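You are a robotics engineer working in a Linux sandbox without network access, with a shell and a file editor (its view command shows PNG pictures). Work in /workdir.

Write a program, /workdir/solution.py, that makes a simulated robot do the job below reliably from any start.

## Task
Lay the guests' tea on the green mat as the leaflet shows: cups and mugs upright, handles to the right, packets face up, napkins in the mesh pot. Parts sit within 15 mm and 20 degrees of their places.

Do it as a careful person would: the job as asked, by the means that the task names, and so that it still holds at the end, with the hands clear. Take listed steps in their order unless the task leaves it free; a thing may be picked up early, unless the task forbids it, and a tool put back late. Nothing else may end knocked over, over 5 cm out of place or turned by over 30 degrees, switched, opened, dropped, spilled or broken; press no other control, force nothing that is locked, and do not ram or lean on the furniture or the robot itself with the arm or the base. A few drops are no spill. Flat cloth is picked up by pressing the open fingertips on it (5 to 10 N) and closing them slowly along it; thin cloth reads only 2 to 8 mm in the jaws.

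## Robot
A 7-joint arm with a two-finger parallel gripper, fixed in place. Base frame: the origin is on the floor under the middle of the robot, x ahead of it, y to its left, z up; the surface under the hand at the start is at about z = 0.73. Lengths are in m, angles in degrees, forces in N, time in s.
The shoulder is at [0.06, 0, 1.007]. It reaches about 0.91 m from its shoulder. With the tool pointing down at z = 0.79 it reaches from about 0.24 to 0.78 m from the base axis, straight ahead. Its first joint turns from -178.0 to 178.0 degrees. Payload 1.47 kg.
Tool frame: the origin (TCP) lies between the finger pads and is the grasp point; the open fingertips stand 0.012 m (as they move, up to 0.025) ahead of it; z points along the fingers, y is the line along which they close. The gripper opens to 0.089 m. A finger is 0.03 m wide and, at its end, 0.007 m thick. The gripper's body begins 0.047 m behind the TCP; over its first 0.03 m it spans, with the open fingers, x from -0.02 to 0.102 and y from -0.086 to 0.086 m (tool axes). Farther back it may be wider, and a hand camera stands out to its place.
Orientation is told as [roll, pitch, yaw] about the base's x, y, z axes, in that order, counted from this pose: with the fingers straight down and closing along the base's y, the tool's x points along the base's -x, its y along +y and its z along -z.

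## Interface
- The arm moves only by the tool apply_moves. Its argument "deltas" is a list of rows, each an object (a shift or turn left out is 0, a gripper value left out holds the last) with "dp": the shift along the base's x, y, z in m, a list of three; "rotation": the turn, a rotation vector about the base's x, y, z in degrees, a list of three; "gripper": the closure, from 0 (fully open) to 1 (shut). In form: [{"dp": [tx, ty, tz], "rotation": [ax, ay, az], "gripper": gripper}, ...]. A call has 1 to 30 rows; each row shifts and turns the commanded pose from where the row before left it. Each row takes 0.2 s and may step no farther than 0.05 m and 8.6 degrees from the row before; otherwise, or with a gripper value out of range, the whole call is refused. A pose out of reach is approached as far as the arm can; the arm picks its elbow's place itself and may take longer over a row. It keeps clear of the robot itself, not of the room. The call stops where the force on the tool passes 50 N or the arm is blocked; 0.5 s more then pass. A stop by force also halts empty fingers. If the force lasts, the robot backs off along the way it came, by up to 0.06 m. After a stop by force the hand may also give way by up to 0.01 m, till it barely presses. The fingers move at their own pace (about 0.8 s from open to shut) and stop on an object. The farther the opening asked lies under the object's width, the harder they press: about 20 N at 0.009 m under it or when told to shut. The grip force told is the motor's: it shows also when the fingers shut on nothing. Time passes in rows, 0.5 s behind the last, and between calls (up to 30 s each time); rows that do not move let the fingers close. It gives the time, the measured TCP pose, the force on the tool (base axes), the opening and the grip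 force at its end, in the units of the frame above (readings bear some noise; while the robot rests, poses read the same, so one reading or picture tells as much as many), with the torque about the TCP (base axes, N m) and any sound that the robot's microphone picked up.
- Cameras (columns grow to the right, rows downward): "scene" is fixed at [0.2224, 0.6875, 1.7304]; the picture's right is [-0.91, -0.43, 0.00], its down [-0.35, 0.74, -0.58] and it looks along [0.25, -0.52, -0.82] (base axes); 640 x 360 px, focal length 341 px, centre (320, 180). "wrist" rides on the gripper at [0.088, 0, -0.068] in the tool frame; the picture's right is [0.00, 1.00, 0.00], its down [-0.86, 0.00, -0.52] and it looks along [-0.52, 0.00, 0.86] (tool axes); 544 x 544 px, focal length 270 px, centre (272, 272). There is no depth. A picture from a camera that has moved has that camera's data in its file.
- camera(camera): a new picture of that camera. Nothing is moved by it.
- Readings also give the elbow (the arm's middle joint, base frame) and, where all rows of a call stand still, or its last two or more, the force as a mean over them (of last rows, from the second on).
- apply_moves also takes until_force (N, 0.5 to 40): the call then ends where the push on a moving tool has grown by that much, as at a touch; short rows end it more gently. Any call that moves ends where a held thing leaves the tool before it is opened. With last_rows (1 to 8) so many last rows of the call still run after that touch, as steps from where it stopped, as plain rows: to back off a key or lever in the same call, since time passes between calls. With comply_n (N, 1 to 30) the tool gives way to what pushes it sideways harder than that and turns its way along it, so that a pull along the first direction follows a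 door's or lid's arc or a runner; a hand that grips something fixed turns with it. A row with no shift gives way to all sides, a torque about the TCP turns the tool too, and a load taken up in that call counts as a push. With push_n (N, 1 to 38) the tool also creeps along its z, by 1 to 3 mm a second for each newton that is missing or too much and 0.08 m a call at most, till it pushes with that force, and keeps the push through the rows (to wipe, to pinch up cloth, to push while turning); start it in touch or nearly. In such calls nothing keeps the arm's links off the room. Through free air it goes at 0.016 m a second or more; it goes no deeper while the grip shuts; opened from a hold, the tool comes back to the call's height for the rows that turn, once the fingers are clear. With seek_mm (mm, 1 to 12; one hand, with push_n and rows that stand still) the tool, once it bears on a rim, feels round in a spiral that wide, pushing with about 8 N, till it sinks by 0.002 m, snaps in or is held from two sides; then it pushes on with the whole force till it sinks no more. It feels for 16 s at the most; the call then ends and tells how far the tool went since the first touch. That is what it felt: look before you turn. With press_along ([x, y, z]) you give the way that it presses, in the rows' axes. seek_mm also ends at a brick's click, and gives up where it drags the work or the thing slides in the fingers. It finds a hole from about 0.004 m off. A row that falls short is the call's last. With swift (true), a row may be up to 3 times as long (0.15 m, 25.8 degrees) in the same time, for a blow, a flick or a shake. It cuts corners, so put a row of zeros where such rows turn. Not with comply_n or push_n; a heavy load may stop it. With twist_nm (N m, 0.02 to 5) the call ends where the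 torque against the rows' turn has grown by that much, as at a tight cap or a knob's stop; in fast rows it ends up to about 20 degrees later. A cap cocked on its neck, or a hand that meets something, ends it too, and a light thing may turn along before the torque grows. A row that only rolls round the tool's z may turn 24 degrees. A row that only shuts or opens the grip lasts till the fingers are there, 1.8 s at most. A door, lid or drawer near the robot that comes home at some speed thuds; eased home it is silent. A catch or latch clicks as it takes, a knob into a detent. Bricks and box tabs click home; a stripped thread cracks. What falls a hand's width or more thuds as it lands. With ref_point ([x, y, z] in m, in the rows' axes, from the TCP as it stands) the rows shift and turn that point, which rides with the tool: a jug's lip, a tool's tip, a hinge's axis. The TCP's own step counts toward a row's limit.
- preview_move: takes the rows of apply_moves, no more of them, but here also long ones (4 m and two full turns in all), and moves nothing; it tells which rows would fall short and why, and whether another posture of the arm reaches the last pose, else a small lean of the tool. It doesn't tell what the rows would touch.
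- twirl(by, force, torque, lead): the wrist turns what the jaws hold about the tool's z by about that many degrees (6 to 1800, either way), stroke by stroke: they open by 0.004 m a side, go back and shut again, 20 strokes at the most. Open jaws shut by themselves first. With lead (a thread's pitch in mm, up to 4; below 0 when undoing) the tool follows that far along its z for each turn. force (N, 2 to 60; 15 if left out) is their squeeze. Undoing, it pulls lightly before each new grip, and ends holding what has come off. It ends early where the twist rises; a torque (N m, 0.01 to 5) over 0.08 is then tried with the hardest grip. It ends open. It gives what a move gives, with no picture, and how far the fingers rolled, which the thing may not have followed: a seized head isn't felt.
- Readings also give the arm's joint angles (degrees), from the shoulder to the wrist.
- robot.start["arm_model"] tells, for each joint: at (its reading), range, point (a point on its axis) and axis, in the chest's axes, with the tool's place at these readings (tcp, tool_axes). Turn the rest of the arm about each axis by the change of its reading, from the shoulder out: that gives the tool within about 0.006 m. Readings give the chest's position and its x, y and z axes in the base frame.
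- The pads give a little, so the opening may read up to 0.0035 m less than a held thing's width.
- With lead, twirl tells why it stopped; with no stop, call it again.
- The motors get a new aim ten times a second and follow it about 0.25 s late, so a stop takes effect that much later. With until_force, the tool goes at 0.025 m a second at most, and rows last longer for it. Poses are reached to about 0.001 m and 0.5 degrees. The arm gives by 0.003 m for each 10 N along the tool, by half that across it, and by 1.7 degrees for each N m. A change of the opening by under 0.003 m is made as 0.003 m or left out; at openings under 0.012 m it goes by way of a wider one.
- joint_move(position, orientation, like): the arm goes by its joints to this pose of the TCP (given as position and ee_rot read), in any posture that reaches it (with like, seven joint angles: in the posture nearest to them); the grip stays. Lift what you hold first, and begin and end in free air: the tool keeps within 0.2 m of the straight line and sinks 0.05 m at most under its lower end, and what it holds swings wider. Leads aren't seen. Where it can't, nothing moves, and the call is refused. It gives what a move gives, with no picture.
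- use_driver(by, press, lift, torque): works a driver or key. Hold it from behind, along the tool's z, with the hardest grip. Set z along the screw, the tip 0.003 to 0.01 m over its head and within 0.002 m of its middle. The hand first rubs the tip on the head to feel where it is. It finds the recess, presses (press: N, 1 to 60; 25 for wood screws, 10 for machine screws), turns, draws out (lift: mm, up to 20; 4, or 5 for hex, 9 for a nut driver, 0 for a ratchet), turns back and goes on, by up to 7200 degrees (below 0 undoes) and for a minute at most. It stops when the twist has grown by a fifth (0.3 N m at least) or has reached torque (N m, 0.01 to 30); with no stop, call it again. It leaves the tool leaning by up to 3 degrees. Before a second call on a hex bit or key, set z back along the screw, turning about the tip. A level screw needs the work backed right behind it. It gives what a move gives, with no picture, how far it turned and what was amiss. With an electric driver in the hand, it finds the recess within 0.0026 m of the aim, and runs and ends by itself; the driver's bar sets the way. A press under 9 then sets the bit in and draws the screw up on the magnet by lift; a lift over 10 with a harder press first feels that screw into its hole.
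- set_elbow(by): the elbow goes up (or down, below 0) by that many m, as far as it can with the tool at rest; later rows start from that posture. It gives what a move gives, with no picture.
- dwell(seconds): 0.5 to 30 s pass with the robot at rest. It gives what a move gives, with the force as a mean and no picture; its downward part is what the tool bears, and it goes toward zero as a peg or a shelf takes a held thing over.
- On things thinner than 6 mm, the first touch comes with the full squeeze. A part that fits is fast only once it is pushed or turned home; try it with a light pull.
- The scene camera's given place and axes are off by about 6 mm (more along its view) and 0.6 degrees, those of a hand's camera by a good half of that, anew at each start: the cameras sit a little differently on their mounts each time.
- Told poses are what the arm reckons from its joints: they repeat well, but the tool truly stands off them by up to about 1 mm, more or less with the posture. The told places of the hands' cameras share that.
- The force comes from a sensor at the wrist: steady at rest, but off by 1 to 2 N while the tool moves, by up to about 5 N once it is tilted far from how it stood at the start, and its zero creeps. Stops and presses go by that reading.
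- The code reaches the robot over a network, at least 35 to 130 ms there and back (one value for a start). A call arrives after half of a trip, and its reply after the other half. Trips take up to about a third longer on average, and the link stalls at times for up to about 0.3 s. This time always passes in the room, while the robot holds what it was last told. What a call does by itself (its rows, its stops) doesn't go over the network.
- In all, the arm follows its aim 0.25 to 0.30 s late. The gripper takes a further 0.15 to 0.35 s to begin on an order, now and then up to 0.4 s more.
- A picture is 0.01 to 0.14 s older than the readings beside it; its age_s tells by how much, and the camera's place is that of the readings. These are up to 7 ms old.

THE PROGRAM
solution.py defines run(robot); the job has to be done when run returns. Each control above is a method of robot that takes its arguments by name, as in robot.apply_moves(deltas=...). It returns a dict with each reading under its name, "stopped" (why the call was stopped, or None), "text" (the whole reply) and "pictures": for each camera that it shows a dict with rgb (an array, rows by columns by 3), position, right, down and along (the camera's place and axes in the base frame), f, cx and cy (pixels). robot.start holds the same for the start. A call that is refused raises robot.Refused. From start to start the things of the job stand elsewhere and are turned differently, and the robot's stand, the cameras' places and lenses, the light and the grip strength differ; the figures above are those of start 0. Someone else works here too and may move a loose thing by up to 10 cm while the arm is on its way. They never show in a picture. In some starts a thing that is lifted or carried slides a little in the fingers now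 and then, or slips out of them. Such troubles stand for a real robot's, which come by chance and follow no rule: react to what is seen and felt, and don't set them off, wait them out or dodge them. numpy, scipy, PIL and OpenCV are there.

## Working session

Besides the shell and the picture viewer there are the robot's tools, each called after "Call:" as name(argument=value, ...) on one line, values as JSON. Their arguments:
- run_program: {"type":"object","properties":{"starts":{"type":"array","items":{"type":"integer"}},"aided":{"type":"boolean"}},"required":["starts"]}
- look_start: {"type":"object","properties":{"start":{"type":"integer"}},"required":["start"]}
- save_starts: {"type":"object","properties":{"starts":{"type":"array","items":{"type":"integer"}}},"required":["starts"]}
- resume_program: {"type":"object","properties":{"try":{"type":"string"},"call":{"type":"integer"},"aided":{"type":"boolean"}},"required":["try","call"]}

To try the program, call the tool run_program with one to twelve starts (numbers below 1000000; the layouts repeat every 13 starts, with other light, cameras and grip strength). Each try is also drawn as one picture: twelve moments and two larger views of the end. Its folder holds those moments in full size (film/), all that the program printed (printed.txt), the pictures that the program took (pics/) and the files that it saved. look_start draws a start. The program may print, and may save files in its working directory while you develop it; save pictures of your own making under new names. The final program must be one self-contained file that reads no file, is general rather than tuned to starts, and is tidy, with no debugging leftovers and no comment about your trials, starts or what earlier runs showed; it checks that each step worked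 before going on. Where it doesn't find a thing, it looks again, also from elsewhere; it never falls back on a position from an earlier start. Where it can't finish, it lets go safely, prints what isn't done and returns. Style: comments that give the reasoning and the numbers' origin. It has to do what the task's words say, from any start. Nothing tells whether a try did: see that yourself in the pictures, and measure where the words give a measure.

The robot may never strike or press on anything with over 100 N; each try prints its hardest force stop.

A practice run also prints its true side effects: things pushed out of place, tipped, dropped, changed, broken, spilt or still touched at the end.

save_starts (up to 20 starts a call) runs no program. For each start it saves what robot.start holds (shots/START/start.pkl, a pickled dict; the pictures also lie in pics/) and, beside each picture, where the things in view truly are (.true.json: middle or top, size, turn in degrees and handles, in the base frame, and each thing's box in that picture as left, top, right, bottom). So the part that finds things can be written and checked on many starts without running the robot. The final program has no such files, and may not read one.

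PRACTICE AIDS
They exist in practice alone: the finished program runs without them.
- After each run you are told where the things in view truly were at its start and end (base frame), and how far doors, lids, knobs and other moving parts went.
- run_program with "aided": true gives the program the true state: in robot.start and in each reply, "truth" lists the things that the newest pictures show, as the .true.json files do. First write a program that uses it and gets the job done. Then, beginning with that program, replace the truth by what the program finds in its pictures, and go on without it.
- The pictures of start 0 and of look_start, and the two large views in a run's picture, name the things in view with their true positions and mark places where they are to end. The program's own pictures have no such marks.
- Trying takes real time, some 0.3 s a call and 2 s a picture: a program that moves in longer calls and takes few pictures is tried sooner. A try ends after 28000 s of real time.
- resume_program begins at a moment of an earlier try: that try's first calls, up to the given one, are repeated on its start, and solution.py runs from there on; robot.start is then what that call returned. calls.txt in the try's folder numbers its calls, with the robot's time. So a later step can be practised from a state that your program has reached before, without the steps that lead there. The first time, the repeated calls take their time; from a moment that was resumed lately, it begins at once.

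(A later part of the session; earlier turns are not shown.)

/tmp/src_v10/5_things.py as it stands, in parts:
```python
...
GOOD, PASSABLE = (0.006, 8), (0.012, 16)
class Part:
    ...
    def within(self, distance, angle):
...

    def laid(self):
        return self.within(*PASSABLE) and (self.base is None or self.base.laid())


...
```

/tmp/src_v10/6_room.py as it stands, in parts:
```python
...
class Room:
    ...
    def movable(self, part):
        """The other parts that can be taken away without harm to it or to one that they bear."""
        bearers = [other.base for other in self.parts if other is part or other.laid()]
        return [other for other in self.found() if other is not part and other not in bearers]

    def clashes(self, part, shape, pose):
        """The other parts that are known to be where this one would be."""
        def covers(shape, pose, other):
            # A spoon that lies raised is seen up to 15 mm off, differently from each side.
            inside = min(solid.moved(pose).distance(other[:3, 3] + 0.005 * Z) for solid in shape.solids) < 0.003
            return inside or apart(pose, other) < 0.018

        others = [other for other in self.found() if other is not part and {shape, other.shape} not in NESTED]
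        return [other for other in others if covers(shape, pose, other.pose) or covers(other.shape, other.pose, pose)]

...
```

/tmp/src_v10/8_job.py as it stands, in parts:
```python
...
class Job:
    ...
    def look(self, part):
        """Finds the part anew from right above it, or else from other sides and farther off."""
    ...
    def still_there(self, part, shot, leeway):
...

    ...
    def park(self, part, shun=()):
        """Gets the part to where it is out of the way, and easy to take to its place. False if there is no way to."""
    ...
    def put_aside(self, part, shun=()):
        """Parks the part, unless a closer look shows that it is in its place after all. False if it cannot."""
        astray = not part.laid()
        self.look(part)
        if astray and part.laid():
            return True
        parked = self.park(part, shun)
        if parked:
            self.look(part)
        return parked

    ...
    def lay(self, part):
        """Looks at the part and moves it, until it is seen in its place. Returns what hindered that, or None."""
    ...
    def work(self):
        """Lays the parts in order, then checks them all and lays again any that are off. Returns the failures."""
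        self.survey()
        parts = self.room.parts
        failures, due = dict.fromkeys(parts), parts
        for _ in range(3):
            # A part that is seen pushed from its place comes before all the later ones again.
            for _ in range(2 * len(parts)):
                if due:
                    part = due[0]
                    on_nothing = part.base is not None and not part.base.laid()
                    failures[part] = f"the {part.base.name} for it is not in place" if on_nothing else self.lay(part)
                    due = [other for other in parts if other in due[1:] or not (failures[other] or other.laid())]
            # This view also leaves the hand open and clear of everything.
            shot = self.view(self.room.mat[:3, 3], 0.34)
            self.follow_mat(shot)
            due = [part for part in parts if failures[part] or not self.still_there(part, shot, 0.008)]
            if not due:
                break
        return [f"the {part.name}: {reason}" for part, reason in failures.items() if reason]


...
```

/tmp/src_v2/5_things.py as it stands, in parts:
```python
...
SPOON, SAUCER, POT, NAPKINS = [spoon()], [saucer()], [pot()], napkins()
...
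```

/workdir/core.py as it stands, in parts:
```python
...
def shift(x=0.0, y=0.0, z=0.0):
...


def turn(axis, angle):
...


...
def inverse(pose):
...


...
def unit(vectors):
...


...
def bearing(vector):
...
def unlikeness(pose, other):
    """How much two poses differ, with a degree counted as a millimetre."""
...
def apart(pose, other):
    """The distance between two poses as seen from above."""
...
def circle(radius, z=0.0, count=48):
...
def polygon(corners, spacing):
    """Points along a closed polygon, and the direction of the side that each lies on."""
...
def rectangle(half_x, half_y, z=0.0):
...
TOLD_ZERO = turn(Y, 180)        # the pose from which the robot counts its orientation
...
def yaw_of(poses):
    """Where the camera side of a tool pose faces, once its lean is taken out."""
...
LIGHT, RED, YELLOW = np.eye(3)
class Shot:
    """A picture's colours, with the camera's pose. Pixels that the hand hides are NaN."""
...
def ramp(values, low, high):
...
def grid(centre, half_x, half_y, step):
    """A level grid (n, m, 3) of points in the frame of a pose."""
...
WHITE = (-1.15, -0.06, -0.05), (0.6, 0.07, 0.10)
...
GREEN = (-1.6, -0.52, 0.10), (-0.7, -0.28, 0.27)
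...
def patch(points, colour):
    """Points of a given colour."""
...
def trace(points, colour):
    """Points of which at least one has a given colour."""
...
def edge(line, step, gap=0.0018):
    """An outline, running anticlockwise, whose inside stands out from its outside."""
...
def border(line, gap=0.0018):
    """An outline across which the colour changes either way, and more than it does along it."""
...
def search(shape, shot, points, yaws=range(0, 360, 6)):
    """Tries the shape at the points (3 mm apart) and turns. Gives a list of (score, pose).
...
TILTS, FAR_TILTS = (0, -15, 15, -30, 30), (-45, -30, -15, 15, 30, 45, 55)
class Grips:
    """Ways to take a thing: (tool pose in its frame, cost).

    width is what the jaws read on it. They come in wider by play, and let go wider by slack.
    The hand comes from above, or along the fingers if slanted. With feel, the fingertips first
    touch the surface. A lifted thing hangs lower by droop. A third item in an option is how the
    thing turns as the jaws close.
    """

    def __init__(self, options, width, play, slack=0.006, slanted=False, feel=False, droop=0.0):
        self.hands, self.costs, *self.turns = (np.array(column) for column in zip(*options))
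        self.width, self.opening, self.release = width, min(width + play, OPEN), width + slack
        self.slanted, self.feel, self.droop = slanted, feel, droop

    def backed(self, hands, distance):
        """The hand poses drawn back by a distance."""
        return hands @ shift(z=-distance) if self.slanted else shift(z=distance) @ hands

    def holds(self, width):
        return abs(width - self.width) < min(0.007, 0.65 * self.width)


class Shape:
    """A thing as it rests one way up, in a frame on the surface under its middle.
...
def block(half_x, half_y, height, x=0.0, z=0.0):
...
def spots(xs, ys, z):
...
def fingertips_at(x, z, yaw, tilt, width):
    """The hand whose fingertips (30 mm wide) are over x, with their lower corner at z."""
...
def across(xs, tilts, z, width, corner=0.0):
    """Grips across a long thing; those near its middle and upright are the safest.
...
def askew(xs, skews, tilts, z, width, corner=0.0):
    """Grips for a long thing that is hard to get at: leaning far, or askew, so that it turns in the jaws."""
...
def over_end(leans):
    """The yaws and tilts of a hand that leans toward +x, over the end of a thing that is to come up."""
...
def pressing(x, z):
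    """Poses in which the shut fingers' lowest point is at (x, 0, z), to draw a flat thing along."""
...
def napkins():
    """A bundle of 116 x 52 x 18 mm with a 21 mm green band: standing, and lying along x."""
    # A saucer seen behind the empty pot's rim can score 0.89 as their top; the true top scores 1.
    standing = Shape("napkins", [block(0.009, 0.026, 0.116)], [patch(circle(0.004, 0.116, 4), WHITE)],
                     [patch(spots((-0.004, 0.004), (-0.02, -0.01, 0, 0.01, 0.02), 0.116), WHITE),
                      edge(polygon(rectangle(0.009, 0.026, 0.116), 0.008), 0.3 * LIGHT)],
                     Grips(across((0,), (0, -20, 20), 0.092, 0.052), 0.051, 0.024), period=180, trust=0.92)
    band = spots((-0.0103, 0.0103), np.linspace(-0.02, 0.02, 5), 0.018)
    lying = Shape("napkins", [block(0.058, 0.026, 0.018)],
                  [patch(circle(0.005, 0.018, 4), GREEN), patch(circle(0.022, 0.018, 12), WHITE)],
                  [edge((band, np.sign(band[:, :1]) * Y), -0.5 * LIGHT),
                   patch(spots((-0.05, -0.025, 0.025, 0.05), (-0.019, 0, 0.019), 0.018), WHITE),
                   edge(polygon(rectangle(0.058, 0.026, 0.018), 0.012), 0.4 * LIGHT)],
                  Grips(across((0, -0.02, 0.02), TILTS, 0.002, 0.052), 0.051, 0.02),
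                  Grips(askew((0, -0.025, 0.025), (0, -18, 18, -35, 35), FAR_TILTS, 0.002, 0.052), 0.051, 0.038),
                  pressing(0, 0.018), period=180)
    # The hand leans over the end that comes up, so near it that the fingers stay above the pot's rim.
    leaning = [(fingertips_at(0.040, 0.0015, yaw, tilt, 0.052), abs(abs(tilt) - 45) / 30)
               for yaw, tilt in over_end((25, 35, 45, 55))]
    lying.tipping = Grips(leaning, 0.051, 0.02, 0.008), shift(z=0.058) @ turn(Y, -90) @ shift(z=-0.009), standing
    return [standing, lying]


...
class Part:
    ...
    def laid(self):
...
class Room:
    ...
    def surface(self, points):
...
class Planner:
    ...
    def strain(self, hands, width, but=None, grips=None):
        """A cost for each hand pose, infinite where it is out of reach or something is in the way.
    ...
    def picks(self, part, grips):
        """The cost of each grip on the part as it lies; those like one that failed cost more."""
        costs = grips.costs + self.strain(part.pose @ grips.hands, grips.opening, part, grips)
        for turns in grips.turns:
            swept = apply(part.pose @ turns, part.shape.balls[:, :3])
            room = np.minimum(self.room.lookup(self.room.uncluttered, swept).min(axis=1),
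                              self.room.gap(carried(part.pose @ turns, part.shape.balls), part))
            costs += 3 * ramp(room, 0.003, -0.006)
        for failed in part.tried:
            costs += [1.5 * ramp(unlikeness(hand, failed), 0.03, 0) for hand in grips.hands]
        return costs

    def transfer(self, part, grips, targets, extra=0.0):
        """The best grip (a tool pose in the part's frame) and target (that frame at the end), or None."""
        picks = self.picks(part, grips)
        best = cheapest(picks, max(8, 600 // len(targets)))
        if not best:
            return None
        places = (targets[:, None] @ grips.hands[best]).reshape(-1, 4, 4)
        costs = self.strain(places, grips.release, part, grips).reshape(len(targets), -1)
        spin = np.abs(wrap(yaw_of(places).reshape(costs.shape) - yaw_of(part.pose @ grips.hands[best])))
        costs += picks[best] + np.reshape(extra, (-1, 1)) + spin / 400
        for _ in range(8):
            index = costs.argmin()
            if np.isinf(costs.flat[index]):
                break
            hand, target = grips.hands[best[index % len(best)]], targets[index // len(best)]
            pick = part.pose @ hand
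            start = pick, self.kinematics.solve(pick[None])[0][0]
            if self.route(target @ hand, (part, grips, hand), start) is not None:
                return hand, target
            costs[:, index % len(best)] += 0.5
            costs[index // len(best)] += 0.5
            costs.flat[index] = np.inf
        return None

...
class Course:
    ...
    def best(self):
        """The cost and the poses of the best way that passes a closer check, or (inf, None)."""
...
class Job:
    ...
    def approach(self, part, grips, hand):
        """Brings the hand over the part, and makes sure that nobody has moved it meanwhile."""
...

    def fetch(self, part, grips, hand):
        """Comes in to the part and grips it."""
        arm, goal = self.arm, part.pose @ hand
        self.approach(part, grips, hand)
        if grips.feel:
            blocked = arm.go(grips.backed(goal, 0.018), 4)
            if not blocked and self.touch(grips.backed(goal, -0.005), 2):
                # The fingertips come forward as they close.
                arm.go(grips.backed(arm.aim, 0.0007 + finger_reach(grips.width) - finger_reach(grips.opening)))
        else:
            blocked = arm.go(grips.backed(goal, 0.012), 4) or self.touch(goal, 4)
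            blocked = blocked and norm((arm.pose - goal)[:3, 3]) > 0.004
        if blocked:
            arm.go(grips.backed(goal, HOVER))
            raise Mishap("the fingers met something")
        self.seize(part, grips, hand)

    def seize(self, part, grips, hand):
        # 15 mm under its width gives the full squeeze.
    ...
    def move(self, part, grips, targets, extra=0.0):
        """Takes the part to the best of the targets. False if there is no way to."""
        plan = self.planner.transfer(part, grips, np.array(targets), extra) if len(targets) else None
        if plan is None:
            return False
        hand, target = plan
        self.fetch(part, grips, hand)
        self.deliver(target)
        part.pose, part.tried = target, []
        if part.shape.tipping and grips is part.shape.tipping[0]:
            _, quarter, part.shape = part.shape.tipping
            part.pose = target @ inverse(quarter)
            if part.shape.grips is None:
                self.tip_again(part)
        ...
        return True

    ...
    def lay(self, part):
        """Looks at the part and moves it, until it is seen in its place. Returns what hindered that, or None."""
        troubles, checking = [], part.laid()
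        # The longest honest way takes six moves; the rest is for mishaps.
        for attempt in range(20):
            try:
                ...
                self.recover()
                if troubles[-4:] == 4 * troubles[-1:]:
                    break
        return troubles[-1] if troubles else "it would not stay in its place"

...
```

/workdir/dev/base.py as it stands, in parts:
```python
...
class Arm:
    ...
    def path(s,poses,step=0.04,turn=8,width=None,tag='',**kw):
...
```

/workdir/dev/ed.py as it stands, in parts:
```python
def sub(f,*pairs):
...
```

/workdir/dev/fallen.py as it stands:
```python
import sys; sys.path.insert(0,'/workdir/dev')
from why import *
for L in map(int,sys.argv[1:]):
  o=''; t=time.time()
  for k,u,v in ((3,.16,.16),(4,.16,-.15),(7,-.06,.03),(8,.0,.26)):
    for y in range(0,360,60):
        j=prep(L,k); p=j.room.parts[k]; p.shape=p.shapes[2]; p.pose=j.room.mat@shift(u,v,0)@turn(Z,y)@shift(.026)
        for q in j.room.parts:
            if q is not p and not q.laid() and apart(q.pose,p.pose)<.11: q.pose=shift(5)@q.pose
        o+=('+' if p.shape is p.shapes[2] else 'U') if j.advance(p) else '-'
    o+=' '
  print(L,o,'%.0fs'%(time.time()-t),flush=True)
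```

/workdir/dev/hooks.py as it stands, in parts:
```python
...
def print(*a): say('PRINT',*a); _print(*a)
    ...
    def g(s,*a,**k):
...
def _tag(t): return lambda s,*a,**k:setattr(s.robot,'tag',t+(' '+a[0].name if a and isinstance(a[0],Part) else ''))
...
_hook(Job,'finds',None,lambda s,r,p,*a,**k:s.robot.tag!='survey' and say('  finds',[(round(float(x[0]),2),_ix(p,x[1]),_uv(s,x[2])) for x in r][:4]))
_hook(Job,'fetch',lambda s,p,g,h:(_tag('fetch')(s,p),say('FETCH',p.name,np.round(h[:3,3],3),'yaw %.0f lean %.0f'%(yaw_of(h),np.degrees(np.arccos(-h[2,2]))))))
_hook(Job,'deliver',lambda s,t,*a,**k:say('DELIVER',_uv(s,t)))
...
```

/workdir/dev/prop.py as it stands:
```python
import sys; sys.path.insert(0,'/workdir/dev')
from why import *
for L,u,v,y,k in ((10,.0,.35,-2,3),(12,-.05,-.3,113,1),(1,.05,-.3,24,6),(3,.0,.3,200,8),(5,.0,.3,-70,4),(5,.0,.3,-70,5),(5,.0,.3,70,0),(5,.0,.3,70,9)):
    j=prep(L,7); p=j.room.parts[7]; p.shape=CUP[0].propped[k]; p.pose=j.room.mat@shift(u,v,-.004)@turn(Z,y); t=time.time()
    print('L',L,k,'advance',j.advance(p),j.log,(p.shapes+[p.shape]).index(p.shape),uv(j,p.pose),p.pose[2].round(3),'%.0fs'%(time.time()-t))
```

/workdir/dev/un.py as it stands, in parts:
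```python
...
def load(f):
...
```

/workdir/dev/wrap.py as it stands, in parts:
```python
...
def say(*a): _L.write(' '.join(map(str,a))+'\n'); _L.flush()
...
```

```bash
cd /workdir && grep -B4 "LOOK napkins 1" runs/050_start172/log.txt | grep "finds" | cut -c1-150 | head -14; echo; cat runs/04[4-8]_*/log.txt runs/050_start1{74,78,80}/log.txt | grep -v "  #" | grep -B1 "LOOK napkins 1" | grep finds | sed 's/.*\[(\([0-9.]*\),.*/\1/' | sort -n | tr '\n' ' '; cat dev/drop.py; grep -n "fetch\|seize\|transfer\|held" dev/mock.py dev/why.py dev/fallen.py dev/prop.py
```

```text
  finds [(0.96, 1, '(0.233 -0.322 -0.004 64)'), (0.62, 1, '(0.221 -0.316 -0.004 -116)')]
  finds [(0.65, 1, '(-0.029 -0.064 0.000 -145)')]
  finds [(0.81, 1, '(-0.039 -0.063 0.000 -5)'), (0.68, 1, '(-0.040 -0.053 0.000 4)')]
  finds [(0.63, 1, '(-0.047 -0.044 0.000 -149)')]
  finds [(0.7, 0, '(-0.079 0.068 0.000 2)')]
  finds [(0.73, 1, '(-0.039 -0.048 0.000 -162)')]
  finds [(1.01, 0, '(0.085 -0.154 0.000 -94)')]
  finds [(0.87, 0, '(-0.078 0.067 0.000 1)'), (0.66, 0, '(-0.087 0.068 0.000 2)')]
  finds [(0.69, 1, '(-0.040 -0.040 0.000 12)')]
  finds [(0.9, 0, '(-0.078 0.068 0.000 2)')]
  finds [(0.69, 1, '(-0.040 -0.040 0.000 -169)')]
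  finds [(0.89, 0, '(-0.079 0.068 0.000 2)')]
  finds [(1.01, 0, '(0.085 -0.154 0.000 -93)')]
  finds [(0.91, 0, '(-0.078 0.068 0.000 1)'), (0.66, 0, '(-0.092 0.069 0.000 5)')]

  finds []   finds []   finds []   finds []   finds []   finds []   finds []   finds [] 0.7 0.83 0.94 0.95 0.96 0.96 0.96 0.96 0.96 0.96 0.96 1.01 _rng=np.random.default_rng(int(_time.time()*1000)%100000+__import__('os').getpid())
_drive=Job.drive
def _d(s,path):
    if s.held and len(path)>3 and _rng.random()<DROP:
        k=int(_rng.integers(2,len(path))); _drive(s,path[:k]); g=s.held[1]
        say('DROP',s.held[0].name,k,len(path),_uv(s,s.arm.pose@inverse(s.held[2])))
        s.arm.grip(min(OPEN,g.width+.012)); s.arm.grip(max(0,g.width-.015))
        raise Mishap('forced drop %d'%_rng.integers(99))
    _drive(s,path)
Job.drive=_d
DROP=.3
dev/mock.py:57:        if not s.held and force<=2.5: goal=shift(z=.005 if force==2 else .008)@goal; Job.touch(s,goal,force); return True
dev/mock.py:71:    def seize(s,part,grips,hand):
dev/mock.py:72:        s.robot.obj=grips.width; Job.seize(s,part,grips,hand); s.robot.obj=0; s.wipe(part)
dev/mock.py:76:        if s.held:
dev/mock.py:77:            P=s.held[0]; B=apply(np.array(path)@inverse(s.held[2]),P.shape.balls[:,:3])[...,2].min(axis=1)-s.room.table
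dev/mock.py:79:            s.tracks.append((P.name,(np.array(path)@inverse(s.held[2]))[:,:3,3],B))
```

```bash
cd /workdir && sed -n 44,48p src/1_geometry.py && grep -n -A8 "def unlikeness" src/1_geometry.py && python3 - <<'E'
import sys; sys.path.insert(0,'dev')
from ed import sub
sub('src/5_things.py',
('''    touch the surface. A lifted thing hangs lower by droop. A third item in an option is how the
    thing turns as the jaws close.
''','''    touch the surface. A lifted thing hangs lower by droop. A third item in an option is how the
    thing turns as the jaws close; gripped holds the tool poses in its frame after that.
'''),
('''        self.width, self.opening, self.release = width,''','''        self.gripped = np.linalg.inv(self.turns[0]) @ self.hands if self.turns else self.hands
        self.width, self.opening, self.release = width,'''),
('''    """A bundle of 116 x 52 x 18 mm with a 21 mm green band: standing, and lying along x."""''',
 '''    """A bundle of 116 x 52 x 18 mm with a 21 mm green band: standing, and along x lying flat or on its edge."""'''),
(('''    band = spots((-0.0103, 0.0103), np.linspace''','''    return [standing, lying]
'''),'''
    def band(reach, z):
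        points = spots((-0.0103, 0.0103), np.linspace(-reach, reach, 5), z)
        return edge((points, np.sign(points[:, :1]) * Y), -0.5 * LIGHT)

    def raising(z, width, play):
        # The hand leans over the end that comes up, so near it that the fingers stay above the pot's rim.
        return Grips([(fingertips_at(0.040, z, yaw, tilt, width), abs(abs(tilt) - 45) / 30)
                      for yaw, tilt in over_end((25, 35, 45, 55))], width, play, 0.008)

    lying = Shape("napkins", [block(0.058, 0.026, 0.018)],
                  [patch(circle(0.005, 0.018, 4), GREEN), patch(circle(0.022, 0.018, 12), WHITE)],
                  [band(0.02, 0.018), patch(spots((-0.05, -0.025, 0.025, 0.05), (-0.019, 0, 0.019), 0.018), WHITE),
                   edge(polygon(rectangle(0.058, 0.026, 0.018), 0.012), 0.4 * LIGHT)],
                  Grips(across((0, -0.02, 0.02), TILTS, 0.002, 0.052), 0.051, 0.02),
                  Grips(askew((0, -0.025, 0.025), (0, -18, 18, -35, 35), FAR_TILTS, 0.002, 0.052), 0.051, 0.038),
                  pressing(0, 0.018), period=180)
    lying.tipping = raising(0.0015, 0.051, 0.02), shift(z=0.058) @ turn(Y, -90) @ shift(z=-0.009), standing
    # On its edge it may lean, so the jaws come in wide.
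    on_edge = Shape("napkins", [block(0.058, 0.009, 0.052)],
                    [patch(circle(0.004, 0.052, 4), GREEN), trace(circle(0.022, 0.052, 12), WHITE)],
                    [band(0.005, 0.052), patch(spots((-0.05, -0.025, 0.025, 0.05), (-0.005, 0.005), 0.052), WHITE),
                     border(polygon(rectangle(0.058, 0.009, 0.052), 0.008))],
                    Grips(across((0, -0.02, 0.02), TILTS, 0.025, 0.018), 0.017, 0.025), period=180)
    on_edge.tipping = (raising(0.02, 0.017, 0.025),
                       shift(z=0.058) @ turn(Z, 90) @ turn(Y, -90) @ shift(z=-0.026), standing)
    return [standing, lying, on_edge]
'''))
sub('src/7_planning.py',
('''        """The cost of each grip on the part as it lies; those like one that failed cost more."""''',
 '''        """The cost of each grip on the part as it lies. Failures of like grips add to it, and three rule it out."""'''),
('''        for failed in part.tried:
            costs += [1.5 * ramp(unlikeness(hand, failed), 0.03, 0) for hand in grips.hands]
        return costs
''','''        failures = np.array([sum(ramp(unlikeness(hand, failed), 0.03, 0) for failed in part.tried)
                             for hand in grips.hands])
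        return np.where(failures < 2.5, costs + 1.5 * failures, np.inf)
'''),
('''"""The best grip (a tool pose in the part's frame) and target (that frame at the end), or None."""''',
 '''"""The index of the best grip, and the best target (the part's frame at the end), or None."""'''),
('''        places = (targets[:, None] @ grips.hands[best]).reshape(-1, 4, 4)
        costs = self.strain(places, grips.release, part, grips).reshape(len(targets), -1)
        spin''','''        places = (targets[:, None] @ grips.gripped[best]).reshape(-1, 4, 4)
        costs = self.strain(places, grips.release, part, grips).reshape(len(targets), -1)
        spin'''),
('''            hand, target = grips.hands[best[index % len(best)]], targets[index // len(best)]
            pick = part.pose @ hand
''','''            grip, target = best[index % len(best)], targets[index // len(best)]
            pick, hand = part.pose @ grips.hands[grip], grips.gripped[grip]
'''),
('''                return hand, target
''','''                return grip, target
'''))
sub('src/8_job.py',
('''    def fetch(self, part, grips, hand):
        """Comes in to the part and grips it."""
        arm, goal = self.arm, part.pose @ hand
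        self.approach(part, grips, hand)
''','''    def fetch(self, part, grips, grip):
        """Comes in to the part and takes it with the grip of that index."""
        arm, goal = self.arm, part.pose @ grips.hands[grip]
        self.approach(part, grips, grips.hands[grip])
'''),
('''        self.seize(part, grips, hand)

''','''        self.seize(part, grips, grips.gripped[grip])
        part.pose = goal @ inverse(grips.gripped[grip])

'''),
('''        hand, target = plan
        self.fetch(part, grips, hand)
''','''        grip, target = plan
        self.fetch(part, grips, grip)
'''),
('''        troubles, checking = [], part.laid()
''','''        troubles, checking, part.tried = [], part.laid(), []
'''),
('''                if troubles[-4:] == 4 * troubles[-1:]:
''','''                # That leaves time for a failing grip to be ruled out, and for another way to be tried.
                if troubles[-6:] == 6 * troubles[-1:]:
'''))
sub('dev/hooks.py',("lambda s,p,g,h:(_tag('fetch')(s,p),say('FETCH',p.name,np.round(h[:3,3],3),'yaw %.0f lean %.0f'%(yaw_of(h),np.degrees(np.arccos(-h[2,2])))))","lambda s,p,g,i:(_tag('fetch')(s,p),(h:=g.hands[i]),say('FETCH',p.name,np.round(h[:3,3],3),'yaw %.0f lean %.0f'%(yaw_of(h),np.degrees(np.arccos(-h[2,2])))))"))
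E
./build.sh dev hooks drop; grep -n -A22 "^def napkins" src/5_things.py | head -12
cat > /tmp/nap.py <<'E'
import sys,glob,pickle,warnings; sys.path.insert(0,'/workdir'); warnings.simplefilter('ignore')
from core import *
def get(f):
    p=pickle.load(open(f,'rb'))
    p['rgb']=cv2.imdecode(p['rgb'],1); R=p['reading']
    pose=shift(*R['position']); pose[:3,:3]=Rotation.from_euler('xyz',R['ee_rot'],degrees=True).as_matrix(); pose=pose@TOLD_ZERO
    return p,Shot(p,pose,R['grip_width'],R['joint angles'][6],p['cal'][1],p['cal'][2])
for a in sys.argv[1:]:
    r,k=a.split(':'); d=sorted(glob.glob('/workdir/runs/*'+r))[-1]
    p,sh=get('%s/p%03d.pkl'%(d,int(k)))
    t=[t for t in p['truth'] if 'napkin' in t['name']]
    if not t: continue
    t=t[0]; c=np.array(t['centre'],float); c[2]=p['cal'][0][2,3]-(.004 if t['foot_top_z'][0]<p['cal'][0][2,3]-.002 else 0); pts=grid(shift(*c),.06,.06,.003).reshape(-1,3)
    out=[]
    for s in NAPKINS[1:]:
        f=sorted(search(s,sh,pts),key=lambda x:-x[0])
        out.append('%.2f %s %.0f'%(f[0][0],np.round(1e3*(f[0][1][:2,3]-c[:2])),bearing(f[0][1][:,0])) if f else '-')
    print(a,t['yaw'],t['tilt'],t['foot_top_z'],' | '.join(out))
E
python3 /tmp/nap.py $(for k in 88 90 91 92 93 94 141 144 145 148 149 150 151 153 158 162 165 166 167 168 169 172 173 216 217 218 247 248; do echo 050_start172:$k; done) 050_start173:141 050_start173:145 050_start173:156 050_start173:149
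```

```text
def inverse(pose):
    return np.linalg.inv(pose)

81:def unlikeness(pose, other):
82-    """How much two poses differ, with a degree counted as a millimetre."""
83-    return norm((pose - other)[:3, 3]) + angle_between(pose, other) / 1000
84-
85-
86-def apart(pose, other):
87-    """The distance between two poses as seen from above."""
88-    return norm(pose[:2, 3] - other[:2, 3])
89-
2202 solution.py
212:def napkins():
213-    """A bundle of 116 x 52 x 18 mm with a 21 mm green band: standing, and along x lying flat or on its edge."""
214-    # A saucer seen behind the empty pot's rim can score 0.89 as their top; the true top scores 1.
215-    standing = Shape("napkins", [block(0.009, 0.026, 0.116)], [patch(circle(0.004, 0.116, 4), WHITE)],
216-                     [patch(spots((-0.004, 0.004), (-0.02, -0.01, 0, 0.01, 0.02), 0.116), WHITE),
217-                      edge(polygon(rectangle(0.009, 0.026, 0.116), 0.008), 0.3 * LIGHT)],
218-                     Grips(across((0,), (0, -20, 20), 0.092, 0.052), 0.051, 0.024), period=180, trust=0.92)
219-
220-    def band(reach, z):
221-        points = spots((-0.0103, 0.0103), np.linspace(-reach, reach, 5), z)
222-        return edge((points, np.sign(points[:, :1]) * Y), -0.5 * LIGHT)
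223-
050_start172:88 -26.0 90 [0.73, 0.748] 0.96 [-1. -0.] 64 | 0.88 [10. -6.] 62
050_start172:90 -60.0 77 [0.734, 0.812] 0.59 [-5. -5.] 9 | 0.96 [  5. -12.] -172
050_start172:91 -60.0 77 [0.734, 0.812] 0.60 [-1. -5.] 8 | 0.97 [  5. -12.] 9
050_start172:92 -60.0 77 [0.734, 0.812] 0.58 [15. -1.] -176 | 0.96 [ 8. -8.] -176
050_start172:93 -60.0 77 [0.734, 0.812] 0.55 [-60.  30.] 96 | 0.95 [ 4. -8.] 2
050_start172:94 -60.0 77 [0.734, 0.812] 0.64 [  2. -14.] -157 | 0.96 [  6. -15.] -168
050_start172:141 -60.0 77 [0.734, 0.812] 0.66 [ 9. -7.] -149 | 0.97 [  6. -11.] -171
050_start172:144 -94.0 79 [0.734, 0.789] 0.77 [-0.  2.] 173 | 0.91 [ 4. 16.] 173
050_start172:145 -94.0 79 [0.734, 0.789] 0.81 [0. 2.] 174 | 0.90 [ 3. 16.] 171
050_start172:148 79.0 90 [0.734, 0.786] 0.52 [5. 8.] -11 | 1.00 [ 0. -2.] 15
050_start172:149 79.0 90 [0.734, 0.786] 0.49 [4. 7.] 168 | 0.99 [ 0. -2.] -165
050_start172:150 79.0 90 [0.734, 0.786] 0.55 [ 51. -17.] 179 | 0.99 [-1.  1.] 14
050_start172:151 79.0 90 [0.734, 0.786] 0.63 [-10.   8.] -149 | 0.97 [ 0. -2.] 14
050_start172:153 79.0 90 [0.734, 0.786] 0.51 [-2.  3.] 30 | 0.99 [-0. -1.] -164
050_start172:158 40.0 90 [0.734, 0.786] 0.53 [ 1. -4.] -141 | 0.99 [-1. -0.] 29
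050_start172:162 40.0 90 [0.734, 0.786] 0.49 [  4. -15.] 28 | 0.89 [ 0. -2.] -152
050_start172:165 40.0 90 [0.734, 0.786] 0.52 [42. -0.] -61 | 1.00 [-1. -0.] 27
050_start172:166 40.0 90 [0.734, 0.786] 0.50 [ 1. -3.] 40 | 0.99 [-0. -1.] -152
050_start172:167 40.0 90 [0.734, 0.786] 0.54 [ 8. 20.] 29 | 0.98 [-1. -1.] -152
050_start172:168 40.0 90 [0.734, 0.786] 0.74 [-2.  5.] 24 | 0.98 [ 0. -1.] 29
050_start172:169 40.0 90 [0.734, 0.786] 0.49 [  4. -15.] 29 | 0.91 [ 0. -3.] -153
050_start172:172 40.0 90 [0.734, 0.786] 0.53 [-6.  0.] -138 | 0.99 [-0. -1.] -153
050_start172:173 40.0 90 [0.734, 0.786] 0.50 [-43.   0.] -58 | 0.99 [-1. -0.] -152
050_start172:216 55.0 90 [0.734, 0.786] 0.53 [-1. -1.] -147 | 0.99 [ 0. -1.] 5
050_start172:217 55.0 90 [0.734, 0.786] 0.55 [-0. -9.] 176 | 0.99 [-0. -2.] 4
050_start172:218 55.0 90 [0.734, 0.786] 0.61 [11. 12.] 178 | 0.99 [-0. -1.] 4
050_start172:247 55.0 90 [0.734, 0.786] 0.57 [ 1. -5.] 19 | 1.00 [-0. -1.] 5
050_start172:248 55.0 90 [0.734, 0.786] 0.57 [ 0. -4.] 18 | 0.99 [-0. -2.] -176
050_start173:141 27.0 90 [0.73, 0.748] 0.94 [ 0. -1.] 117 | 0.83 [-12.  -8.] -60
050_start173:145 90.0 90 [0.73, 0.748] 0.93 [-0. -1.] 0 | 0.83 [-0. 13.] -1
050_start173:156 135.0 90 [0.73, 0.748] 0.96 [-1. -0.] 45 | 0.83 [ 8. -9.] 44
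050_start173:149 52.0 93 [0.73, 0.759] 0.91 [-2. -0.] -38 | 0.89 [ -9. -14.] -39
```

```bash
cd /workdir && python3 - <<'E'
import sys; sys.path.insert(0,'dev')
from ed import sub
sub('src/5_things.py',
('''        self.gripped = np.linalg.inv(self.turns[0])''','''        self.gripped = inverse(self.turns[0])'''),
(('''    # On its edge it may lean, so''','''    on_edge.tipping = ('''),'''    # On its edge it may lean, so the jaws come in wide. Lying flat it shows only one of these long sides.
    sides = [border((spots(np.linspace(-0.05, 0.05, 12), (y,), 0.052), np.tile(X, (12, 1)))) for y in (-0.009, 0.009)]
    on_edge = Shape("napkins", [block(0.058, 0.009, 0.052)],
                    [patch(circle(0.004, 0.052, 4), GREEN), trace(circle(0.022, 0.052, 12), WHITE)],
                    [band(0.005, 0.052), patch(spots((-0.05, -0.025, 0.025, 0.05), (-0.005, 0.005), 0.052), WHITE),
                     *sides],
                    Grips(across((0, -0.02, 0.02), TILTS, 0.025, 0.018), 0.017, 0.025), period=180, trust=0.85)
    on_edge.tipping = ('''))
E
./build.sh dev hooks drop; grep -n -A12 "On its edge it may" src/5_things.py | tail -6
python3 /tmp/nap.py $(for k in 88 90 91 92 93 94 141 144 145 148 151 162 168 169 216 ; do echo 050_start172:$k; done) 050_start173:141 050_start173:145 050_start173:156 050_start173:149 $(for d in runs/04[4-8]_* runs/050_start1{74,78,80,81}; do k=$(grep "pic .* look napkins" $d/log.txt | head -1 | awk '{print $3}'); [ -n "$k" ] && echo ${d#runs/}:$k; done) 2>&1 | tail -50
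```

```text
244-    on_edge.tipping = (    on_edge.tipping = (raising(0.02, 0.017, 0.025),
245-                       shift(z=0.058) @ turn(Z, 90) @ turn(Y, -90) @ shift(z=-0.026), standing)
246-    return [standing, lying, on_edge]
247-    return [standing, lying]
248-
249-
Traceback (most recent call last):
  File "/tmp/nap.py", line 2, in <module>
    from core import *
  File "/workdir/core.py", line 903
    on_edge.tipping = (    on_edge.tipping = (raising(0.02, 0.017, 0.025),
                      ^
SyntaxError: '(' was never closed  File "solution.py", line 903
    on_edge.tipping = (    on_edge.tipping = (raising(0.02, 0.017, 0.025),
                      ^
SyntaxError: '(' was never closed
grep: runs/044_start149/log.txt: No such file or directory
```

```bash
cd /workdir && sed -i 's/    on_edge.tipping = (    on_edge.tipping = (/    on_edge.tipping = (/; /^    return \[standing, lying\]$/d' src/5_things.py && ./build.sh dev hooks drop
python3 /tmp/nap.py $(for k in 88 90 91 92 93 94 141 144 145 148 151 162 168 169 216 ; do echo 050_start172:$k; done) 050_start173:141 050_start173:145 050_start173:156 050_start173:149 $(for d in runs/03[0-9]_* runs/04[5-8]_* runs/050_start1{74,78,80,81}; do k=$(grep -s "pic .* look napkins" $d/log.txt | head -1 | awk '{print $3}'); [ -n "$k" ] && echo ${d#runs/}:$k; done | tail -30) 2>&1 | tail -50
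```

```text
2202 solution.py
050_start172:88 -26.0 90 [0.73, 0.748] 0.96 [-1. -0.] 64 | 0.75 [11. -6.] -115
050_start172:90 -60.0 77 [0.734, 0.812] 0.59 [-5. -5.] 9 | 0.99 [  5. -12.] 9
050_start172:91 -60.0 77 [0.734, 0.812] 0.60 [-1. -5.] 8 | 0.99 [  6. -12.] 9
050_start172:92 -60.0 77 [0.734, 0.812] 0.58 [15. -1.] -176 | 0.98 [ 8. -8.] -176
050_start172:93 -60.0 77 [0.734, 0.812] 0.55 [-60.  30.] 96 | 0.96 [ 4. -7.] 3
050_start172:94 -60.0 77 [0.734, 0.812] 0.64 [  2. -14.] -157 | 0.98 [  6. -14.] 12
050_start172:141 -60.0 77 [0.734, 0.812] 0.66 [ 9. -7.] -149 | 0.99 [  6. -11.] 9
050_start172:144 -94.0 79 [0.734, 0.789] 0.77 [-0.  2.] 173 | 0.81 [ 3. 18.] 172
050_start172:145 -94.0 79 [0.734, 0.789] 0.81 [0. 2.] 174 | 0.79 [ 3. 18.] -10
050_start172:148 79.0 90 [0.734, 0.786] 0.52 [5. 8.] -11 | 1.00 [ 1. -2.] 14
050_start172:151 79.0 90 [0.734, 0.786] 0.63 [-10.   8.] -149 | 0.96 [-0. -2.] 14
050_start172:162 40.0 90 [0.734, 0.786] 0.49 [  4. -15.] 28 | 0.88 [0. 0.] 27
050_start172:168 40.0 90 [0.734, 0.786] 0.74 [-2.  5.] 24 | 0.99 [-1. -1.] -152
050_start172:169 40.0 90 [0.734, 0.786] 0.49 [  4. -15.] 29 | 0.90 [-0. -1.] 28
050_start172:216 55.0 90 [0.734, 0.786] 0.53 [-1. -1.] -147 | 0.99 [ 1. -1.] 3
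050_start173:141 27.0 90 [0.73, 0.748] 0.94 [ 0. -1.] 117 | 0.66 [9. 3.] 85
050_start173:145 90.0 90 [0.73, 0.748] 0.93 [-0. -1.] 0 | 0.62 [-1. -9.] 32
050_start173:156 135.0 90 [0.73, 0.748] 0.96 [-1. -0.] 45 | 0.62 [-3.  0.] -168
050_start173:149 52.0 93 [0.73, 0.759] 0.91 [-2. -0.] -38 | 0.70 [ 7. 33.] 53
Traceback (most recent call last):
  File "/tmp/nap.py", line 10, in <module>
    p,sh=get('%s/p%03d.pkl'%(d,int(k)))
         ~~~^^^^^^^^^^^^^^^^^^^^^^^^^^^
  File "/tmp/nap.py", line 7, in get
    return p,Shot(p,pose,R['grip_width'],R['joint angles'][6],p['cal'][1],p['cal'][2])
             ~~~~^^^^^^^^^^^^^^^^^^^^^^^^^^^^^^^^^^^^^^^^^^^^^^^^^^^^^^^^^^^^^^^^^^^^^
  File "/workdir/core.py", line 397, in __init__
    self.correct(errors)
    ~~~~~~~~~~~~^^^^^^^^
  File "/workdir/core.py", line 413, in correct
    self.pose = self.wrist @ turn((*errors[6:], 0), 1.0) @ inverse(self.wrist) @ self.told @ nudge(errors[:6])
                             ~~~~^^^^^^^^^^^^^^^^^^^^^^^
  File "/workdir/core.py", line 37, in turn
    pose[:3, :3] = cv2.Rodrigues(np.radians(angle) * np.asarray(axis, float))[0]
                   ~~~~~~~~~~~~~^^^^^^^^^^^^^^^^^^^^^^^^^^^^^^^^^^^^^^^^^^^^^
cv2.error: OpenCV(4.12.0) /io/opencv/modules/calib3d/src/calibration_base.cpp:131: error: (-2:Unspecified error) in function 'void cv::Rodrigues(cv::InputArray, cv::OutputArray, cv::OutputArray)'
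> Input matrix must be 1x3 or 3x1 for a rotation vector, or 3x3 for a rotation matrix:
>     '((srcSz == Size(3, 1) || srcSz == Size(1, 3)) && srccn == 1) || (srcSz == Size(1, 1) && srccn == 3) || (srcSz == Size(3, 3) && srccn == 1)'
> where
>     'srcSz' is [1 x 1]
```

```bash
cd /workdir && nproc && cat > /tmp/nap2.py <<'E'
import sys,glob,pickle,warnings; sys.path.insert(0,'/workdir'); warnings.simplefilter('ignore')
from core import *
from multiprocessing import Pool
def one(f):
    p=pickle.load(open(f,'rb'))
    if p.get('cal') is None or p['cal'][0] is None or len(p['cal'][1])!=8: return
    t=[t for t in p['truth'] if 'napkin' in t['name']]
    if not t: return
    t=t[0]; h=t['foot_top_z'][1]-t['foot_top_z'][0]
    if .03<h<.09: return
    p['rgb']=cv2.imdecode(p['rgb'],1); R=p['reading']
    pose=shift(*R['position']); pose[:3,:3]=Rotation.from_euler('xyz',R['ee_rot'],degrees=True).as_matrix(); pose=pose@TOLD_ZERO
    sh=Shot(p,pose,R['grip_width'],R['joint angles'][6],p['cal'][1],p['cal'][2])
    c=np.array(t['centre'],float); c[2]=p['cal'][0][2,3]-.004*(h<.03); pts=grid(shift(*c),.06,.06,.003).reshape(-1,3)
    pts=pts[unit(sh.pose[:3,3]-pts)[:,2]>.6]
    if not len(pts): return
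    return f[5:],p['tag'],round(h,3),[round(float(max([x[0] for x in search(s,sh,pts)]+[0])),2) for s in NAPKINS[1:]]
fs=[f for d in glob.glob('runs/04[5-8]_*')+glob.glob('runs/050_start1[78][4681]')+glob.glob('runs/04[0-3]_*') for f in sorted(glob.glob(d+'/p[0-9]*.pkl'))[::2]]
with Pool(4) as P: R=[r for r in P.map(one,fs,8) if r]
print(len(R),'pictures'); 
for r in sorted(R,key=lambda r:-r[3][1])[:14]: print(r)
E
timeout 560 python3 /tmp/nap2.py
```

```text
2multiprocessing.pool.RemoteTraceback: 
"""
Traceback (most recent call last):
  File "/tmp/nap2.py", line 7, in one
    t=[t for t in p['truth'] if 'napkin' in t['name']]
                  ~^^^^^^^^^
TypeError: 'NoneType' object is not iterable
"""

The above exception was the direct cause of the following exception:

Traceback (most recent call last):
  File "/tmp/nap2.py", line 19, in <module>
    with Pool(4) as P: R=[r for r in P.map(one,fs,8) if r]
                                     ~~~~~^^^^^^^^^^
TypeError: 'NoneType' object is not iterable
```

```bash
cd /workdir && sed -i "s/for t in p\['truth'\] if 'napkin'/for t in p['truth'] or [] if 'napkin'/; s/Pool(4)/Pool(2)/" /tmp/nap2.py && timeout 560 python3 /tmp/nap2.py
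```

```text
880 pictures
('048_start161/p138.pkl', 'final', 0.018, [0.88, 0.88])
('048_start162/p006.pkl', 'survey', 0.018, [0.58, 0.85])
('047_start158/p082.pkl', 'final', 0.018, [0.93, 0.83])
('047_start158/p454.pkl', 'final', 0.018, [0.93, 0.83])
('047_start158/p386.pkl', 'final', 0.018, [0.93, 0.82])
('050_start178/p080.pkl', 'fetch spoon', 0.018, [0.84, 0.82])
('050_start178/p094.pkl', 'final', 0.116, [0.52, 0.82])
('050_start174/p006.pkl', 'survey', 0.018, [0.82, 0.82])
('048_start161/p004.pkl', 'survey', 0.018, [0.9, 0.81])
('047_start158/p210.pkl', 'final', 0.018, [0.92, 0.81])
('047_start158/p312.pkl', 'final', 0.018, [0.93, 0.81])
('050_start181/p156.pkl', 'final', 0.116, [0.5, 0.81])
('050_start174/p084.pkl', 'final', 0.116, [0.62, 0.81])
('048_start161/p076.pkl', 'final', 0.018, [0.92, 0.8])
```

```bash
cd /workdir && python3 - <<'E'
import sys; sys.path.insert(0,'dev')
from ed import sub
sub('src/5_things.py',('period=180, trust=0.85)','period=180, trust=0.87)'),
('''    def laid(self):
        return self.within(*PASSABLE) and (self.base is None or self.base.laid())
''','''    def based(self):
        return self.base is None or self.base.laid()

    def laid(self):
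        return self.within(*PASSABLE) and self.based()
'''))
sub('src/6_room.py',
(('''        """The other parts that can be taken away without''','''    def clashes'''),'''        """The other parts, but for those that bear one."""
        found = self.found()
        bearers = [other.base for other in found if other.base in found and apart(other.pose, other.base.pose) < 0.03]
        return [other for other in found if other is not part and other not in bearers]

'''))
sub('src/8_job.py',
('''                self.look(part)
                if part.within(*(PASSABLE''','''                self.look(part)
                if not part.based():
                    # Its base was pushed or had to make room, and comes first again.
                    self.park(part)
                    return None
                if part.within(*(PASSABLE'''),
('''                    on_nothing = part.base is not None and not part.base.laid()
                    failures[part] = f"the {part.base.name} for it is not in place" if on_nothing else self.lay(part)
''','''                    failures[part] = self.lay(part) if part.based() else f"the {part.base.name} for it is not in place"
'''),
('''            due = [part for part in parts if failures[part] or not self.still_there(part, shot, 0.008)]
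''','''            due = [part for part in parts if failures[part] or not (part.laid() and self.still_there(part, shot, 0.008))]
'''),
('''        return [f"the {part.name}: {reason}" for part, reason in failures.items() if reason]
''','''        return [f"the {part.name}: {reason or 'it is not in its place'}"
                for part, reason in failures.items() if reason or not part.laid()]
'''))
E
./build.sh dev hooks drop; awk 'length>120{print FILENAME": "FNR}' src/*.py; python3 dev/sc.py 050_start181:{101,103,104,105,106,107}; grep -v "  #" runs/050_start181/log.txt | grep "cup" | grep -v "NOT THERE" | tail -32 | head -18 | cut -c1-130
```

```text
2210 solution.py
src/8_job.py: 497
050_start181:101 cup tilt 151 up -0.000 0.92#11@34 0.89#10@36|0.92#11@36 0.92#11@36|0.91#11@38 0.90#11@37 saucer ['0.84']
050_start181:103 cup tilt 151 up -0.000 0.82#1@20 0.79#9@71|0.81#1@19 0.78#9@68|0.84#1@17 0.82#7@91 saucer ['0.89']
050_start181:104 cup tilt 151 up -0.000 0.84#1@17 0.73#1@63|0.83#1@18 0.74#9@70|0.84#1@18 0.76#9@71 saucer ['0.86']
050_start181:105 cup tilt 151 up -0.000 0.95#11@33 0.93#11@32|0.95#11@35 0.93#11@34|0.92#11@36 0.87#11@33 saucer ['0.91']
050_start181:106 cup tilt 151 up -0.000 0.89#11@33 0.89#11@33|0.88#11@35 0.88#11@33|0.87#11@36 0.85#1@17 saucer ['0.89']
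050_start181:107 cup tilt 151 up -0.000 0.91#11@34 0.90#11@35|0.91#11@36 0.89#11@34|0.91#11@38 0.89#11@36 saucer ['0.84']
PRINT mishap fetch cup | forced drop 48
LOOK cup 3 (-0.033 -0.379 -0.004 -3) ERR [-2.9  9.8] dyaw 60 tilt 59 foot 0.697
FETCH cup [0.005 0.    0.043] yaw -0 lean 20
PRINT mishap fetch cup | it is no longer where it was
LOOK cup 3 (-0.032 -0.385 -0.004 4) ERR [-2.4  4.4] dyaw 67 tilt 59 foot 0.697
FETCH cup [ 0.006 -0.005  0.042] yaw 23 lean 33
PRINT mishap fetch cup | it is no longer where it was
LOOK cup 3 (-0.033 -0.382 -0.004 1) ERR [-2.6  7.1] dyaw 64 tilt 59 foot 0.697
FETCH cup [0.006 0.005 0.042] yaw -23 lean 33
LOOK cup 0 (-0.040 -0.390 -0.004 12) ERR [-0.4 -0.5] dyaw 1 tilt 0 foot 0.730
FETCH cup [0.    0.    0.044] yaw 0 lean 0
DROP cup 18 25 (-0.056 -0.199 0.053 -59)
PRINT mishap fetch cup | forced drop 31
LOOK cup 0 (-0.058 -0.196 0.000 -57) ERR [-0.6  0.1] dyaw 2 tilt 0 foot 0.734
FETCH cup [-0.    -0.     0.044] yaw 180 lean 0
LOOK cup 0 (-0.076 -0.107 0.005 -91) ERR [-0.5 -1.4] dyaw 1 tilt 0 foot 0.738
LOOK cup 1 (-0.094 0.413 -0.004 -175) ERR [ 1.7 -0.9] dyaw -1 tilt 180 foot 0.734
FETCH cup [0.006 0.    0.035] yaw -0 lean 30
```

```bash
cd /workdir && python3 - <<'E'
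import sys; sys.path.insert(0,'dev')
from ed import sub
sub('src/8_job.py',('''            due = [part for part in parts if failures[part] or not (part.laid() and self.still_there(part, shot, 0.008))]
''','''            due = [part for part in parts
                   if failures[part] or not part.laid() or not self.still_there(part, shot, 0.008)]
'''))
E
./build.sh dev hooks drop;  awk '/pic 97 look/{f=1} f{print; n++} /pic 110/{exit}' runs/050_start181/log.txt | grep -v "apply\|set_e" | cut -c1-170
```

```text
2211 solution.py
  #831 pic 97 look cup
  finds []
  #833 pic 98 look cup
  finds []
  #837 pic 99 look cup
  finds [(0.95, 3, '(-0.051 0.120 0.000 129)')]
  #839 pic 100 look cup
  finds [(0.85, 1, '(-0.021 0.084 0.000 57)')]
  #841 pic 101 look cup
  finds []
PRINT mishap look cup | it is not to be seen
  #845 pic 102 final
  finds [(0.86, 1, '(-0.019 0.086 0.000 65)')]
  #847 pic 103 look cup
  finds []
  #849 pic 104 look cup
  finds []
  #853 pic 105 look cup
  finds [(0.95, 3, '(-0.052 0.119 0.000 130)')]
  #855 pic 106 look cup
  finds [(0.85, 1, '(-0.021 0.083 0.000 59)')]
  #857 pic 107 look cup
  finds []
PRINT mishap look cup | it is not to be seen
  #865 pic 108 look spoon
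  finds [(0.93, 0, '(0.079 -0.293 -0.004 -136)')]
FACE False 0.35
LOOK spoon 0 (0.079 -0.293 -0.004 -136) ERR [-1.4 -1.3] dyaw -1 tilt 0 foot 0.730
FETCH spoon [-0.045  0.     0.028] yaw -0 lean 15
  #875 pic 109 fetch spoon
DELIVER (-0.076 -0.178 0.000 -0)
  #890 pic 110 look spoon
```

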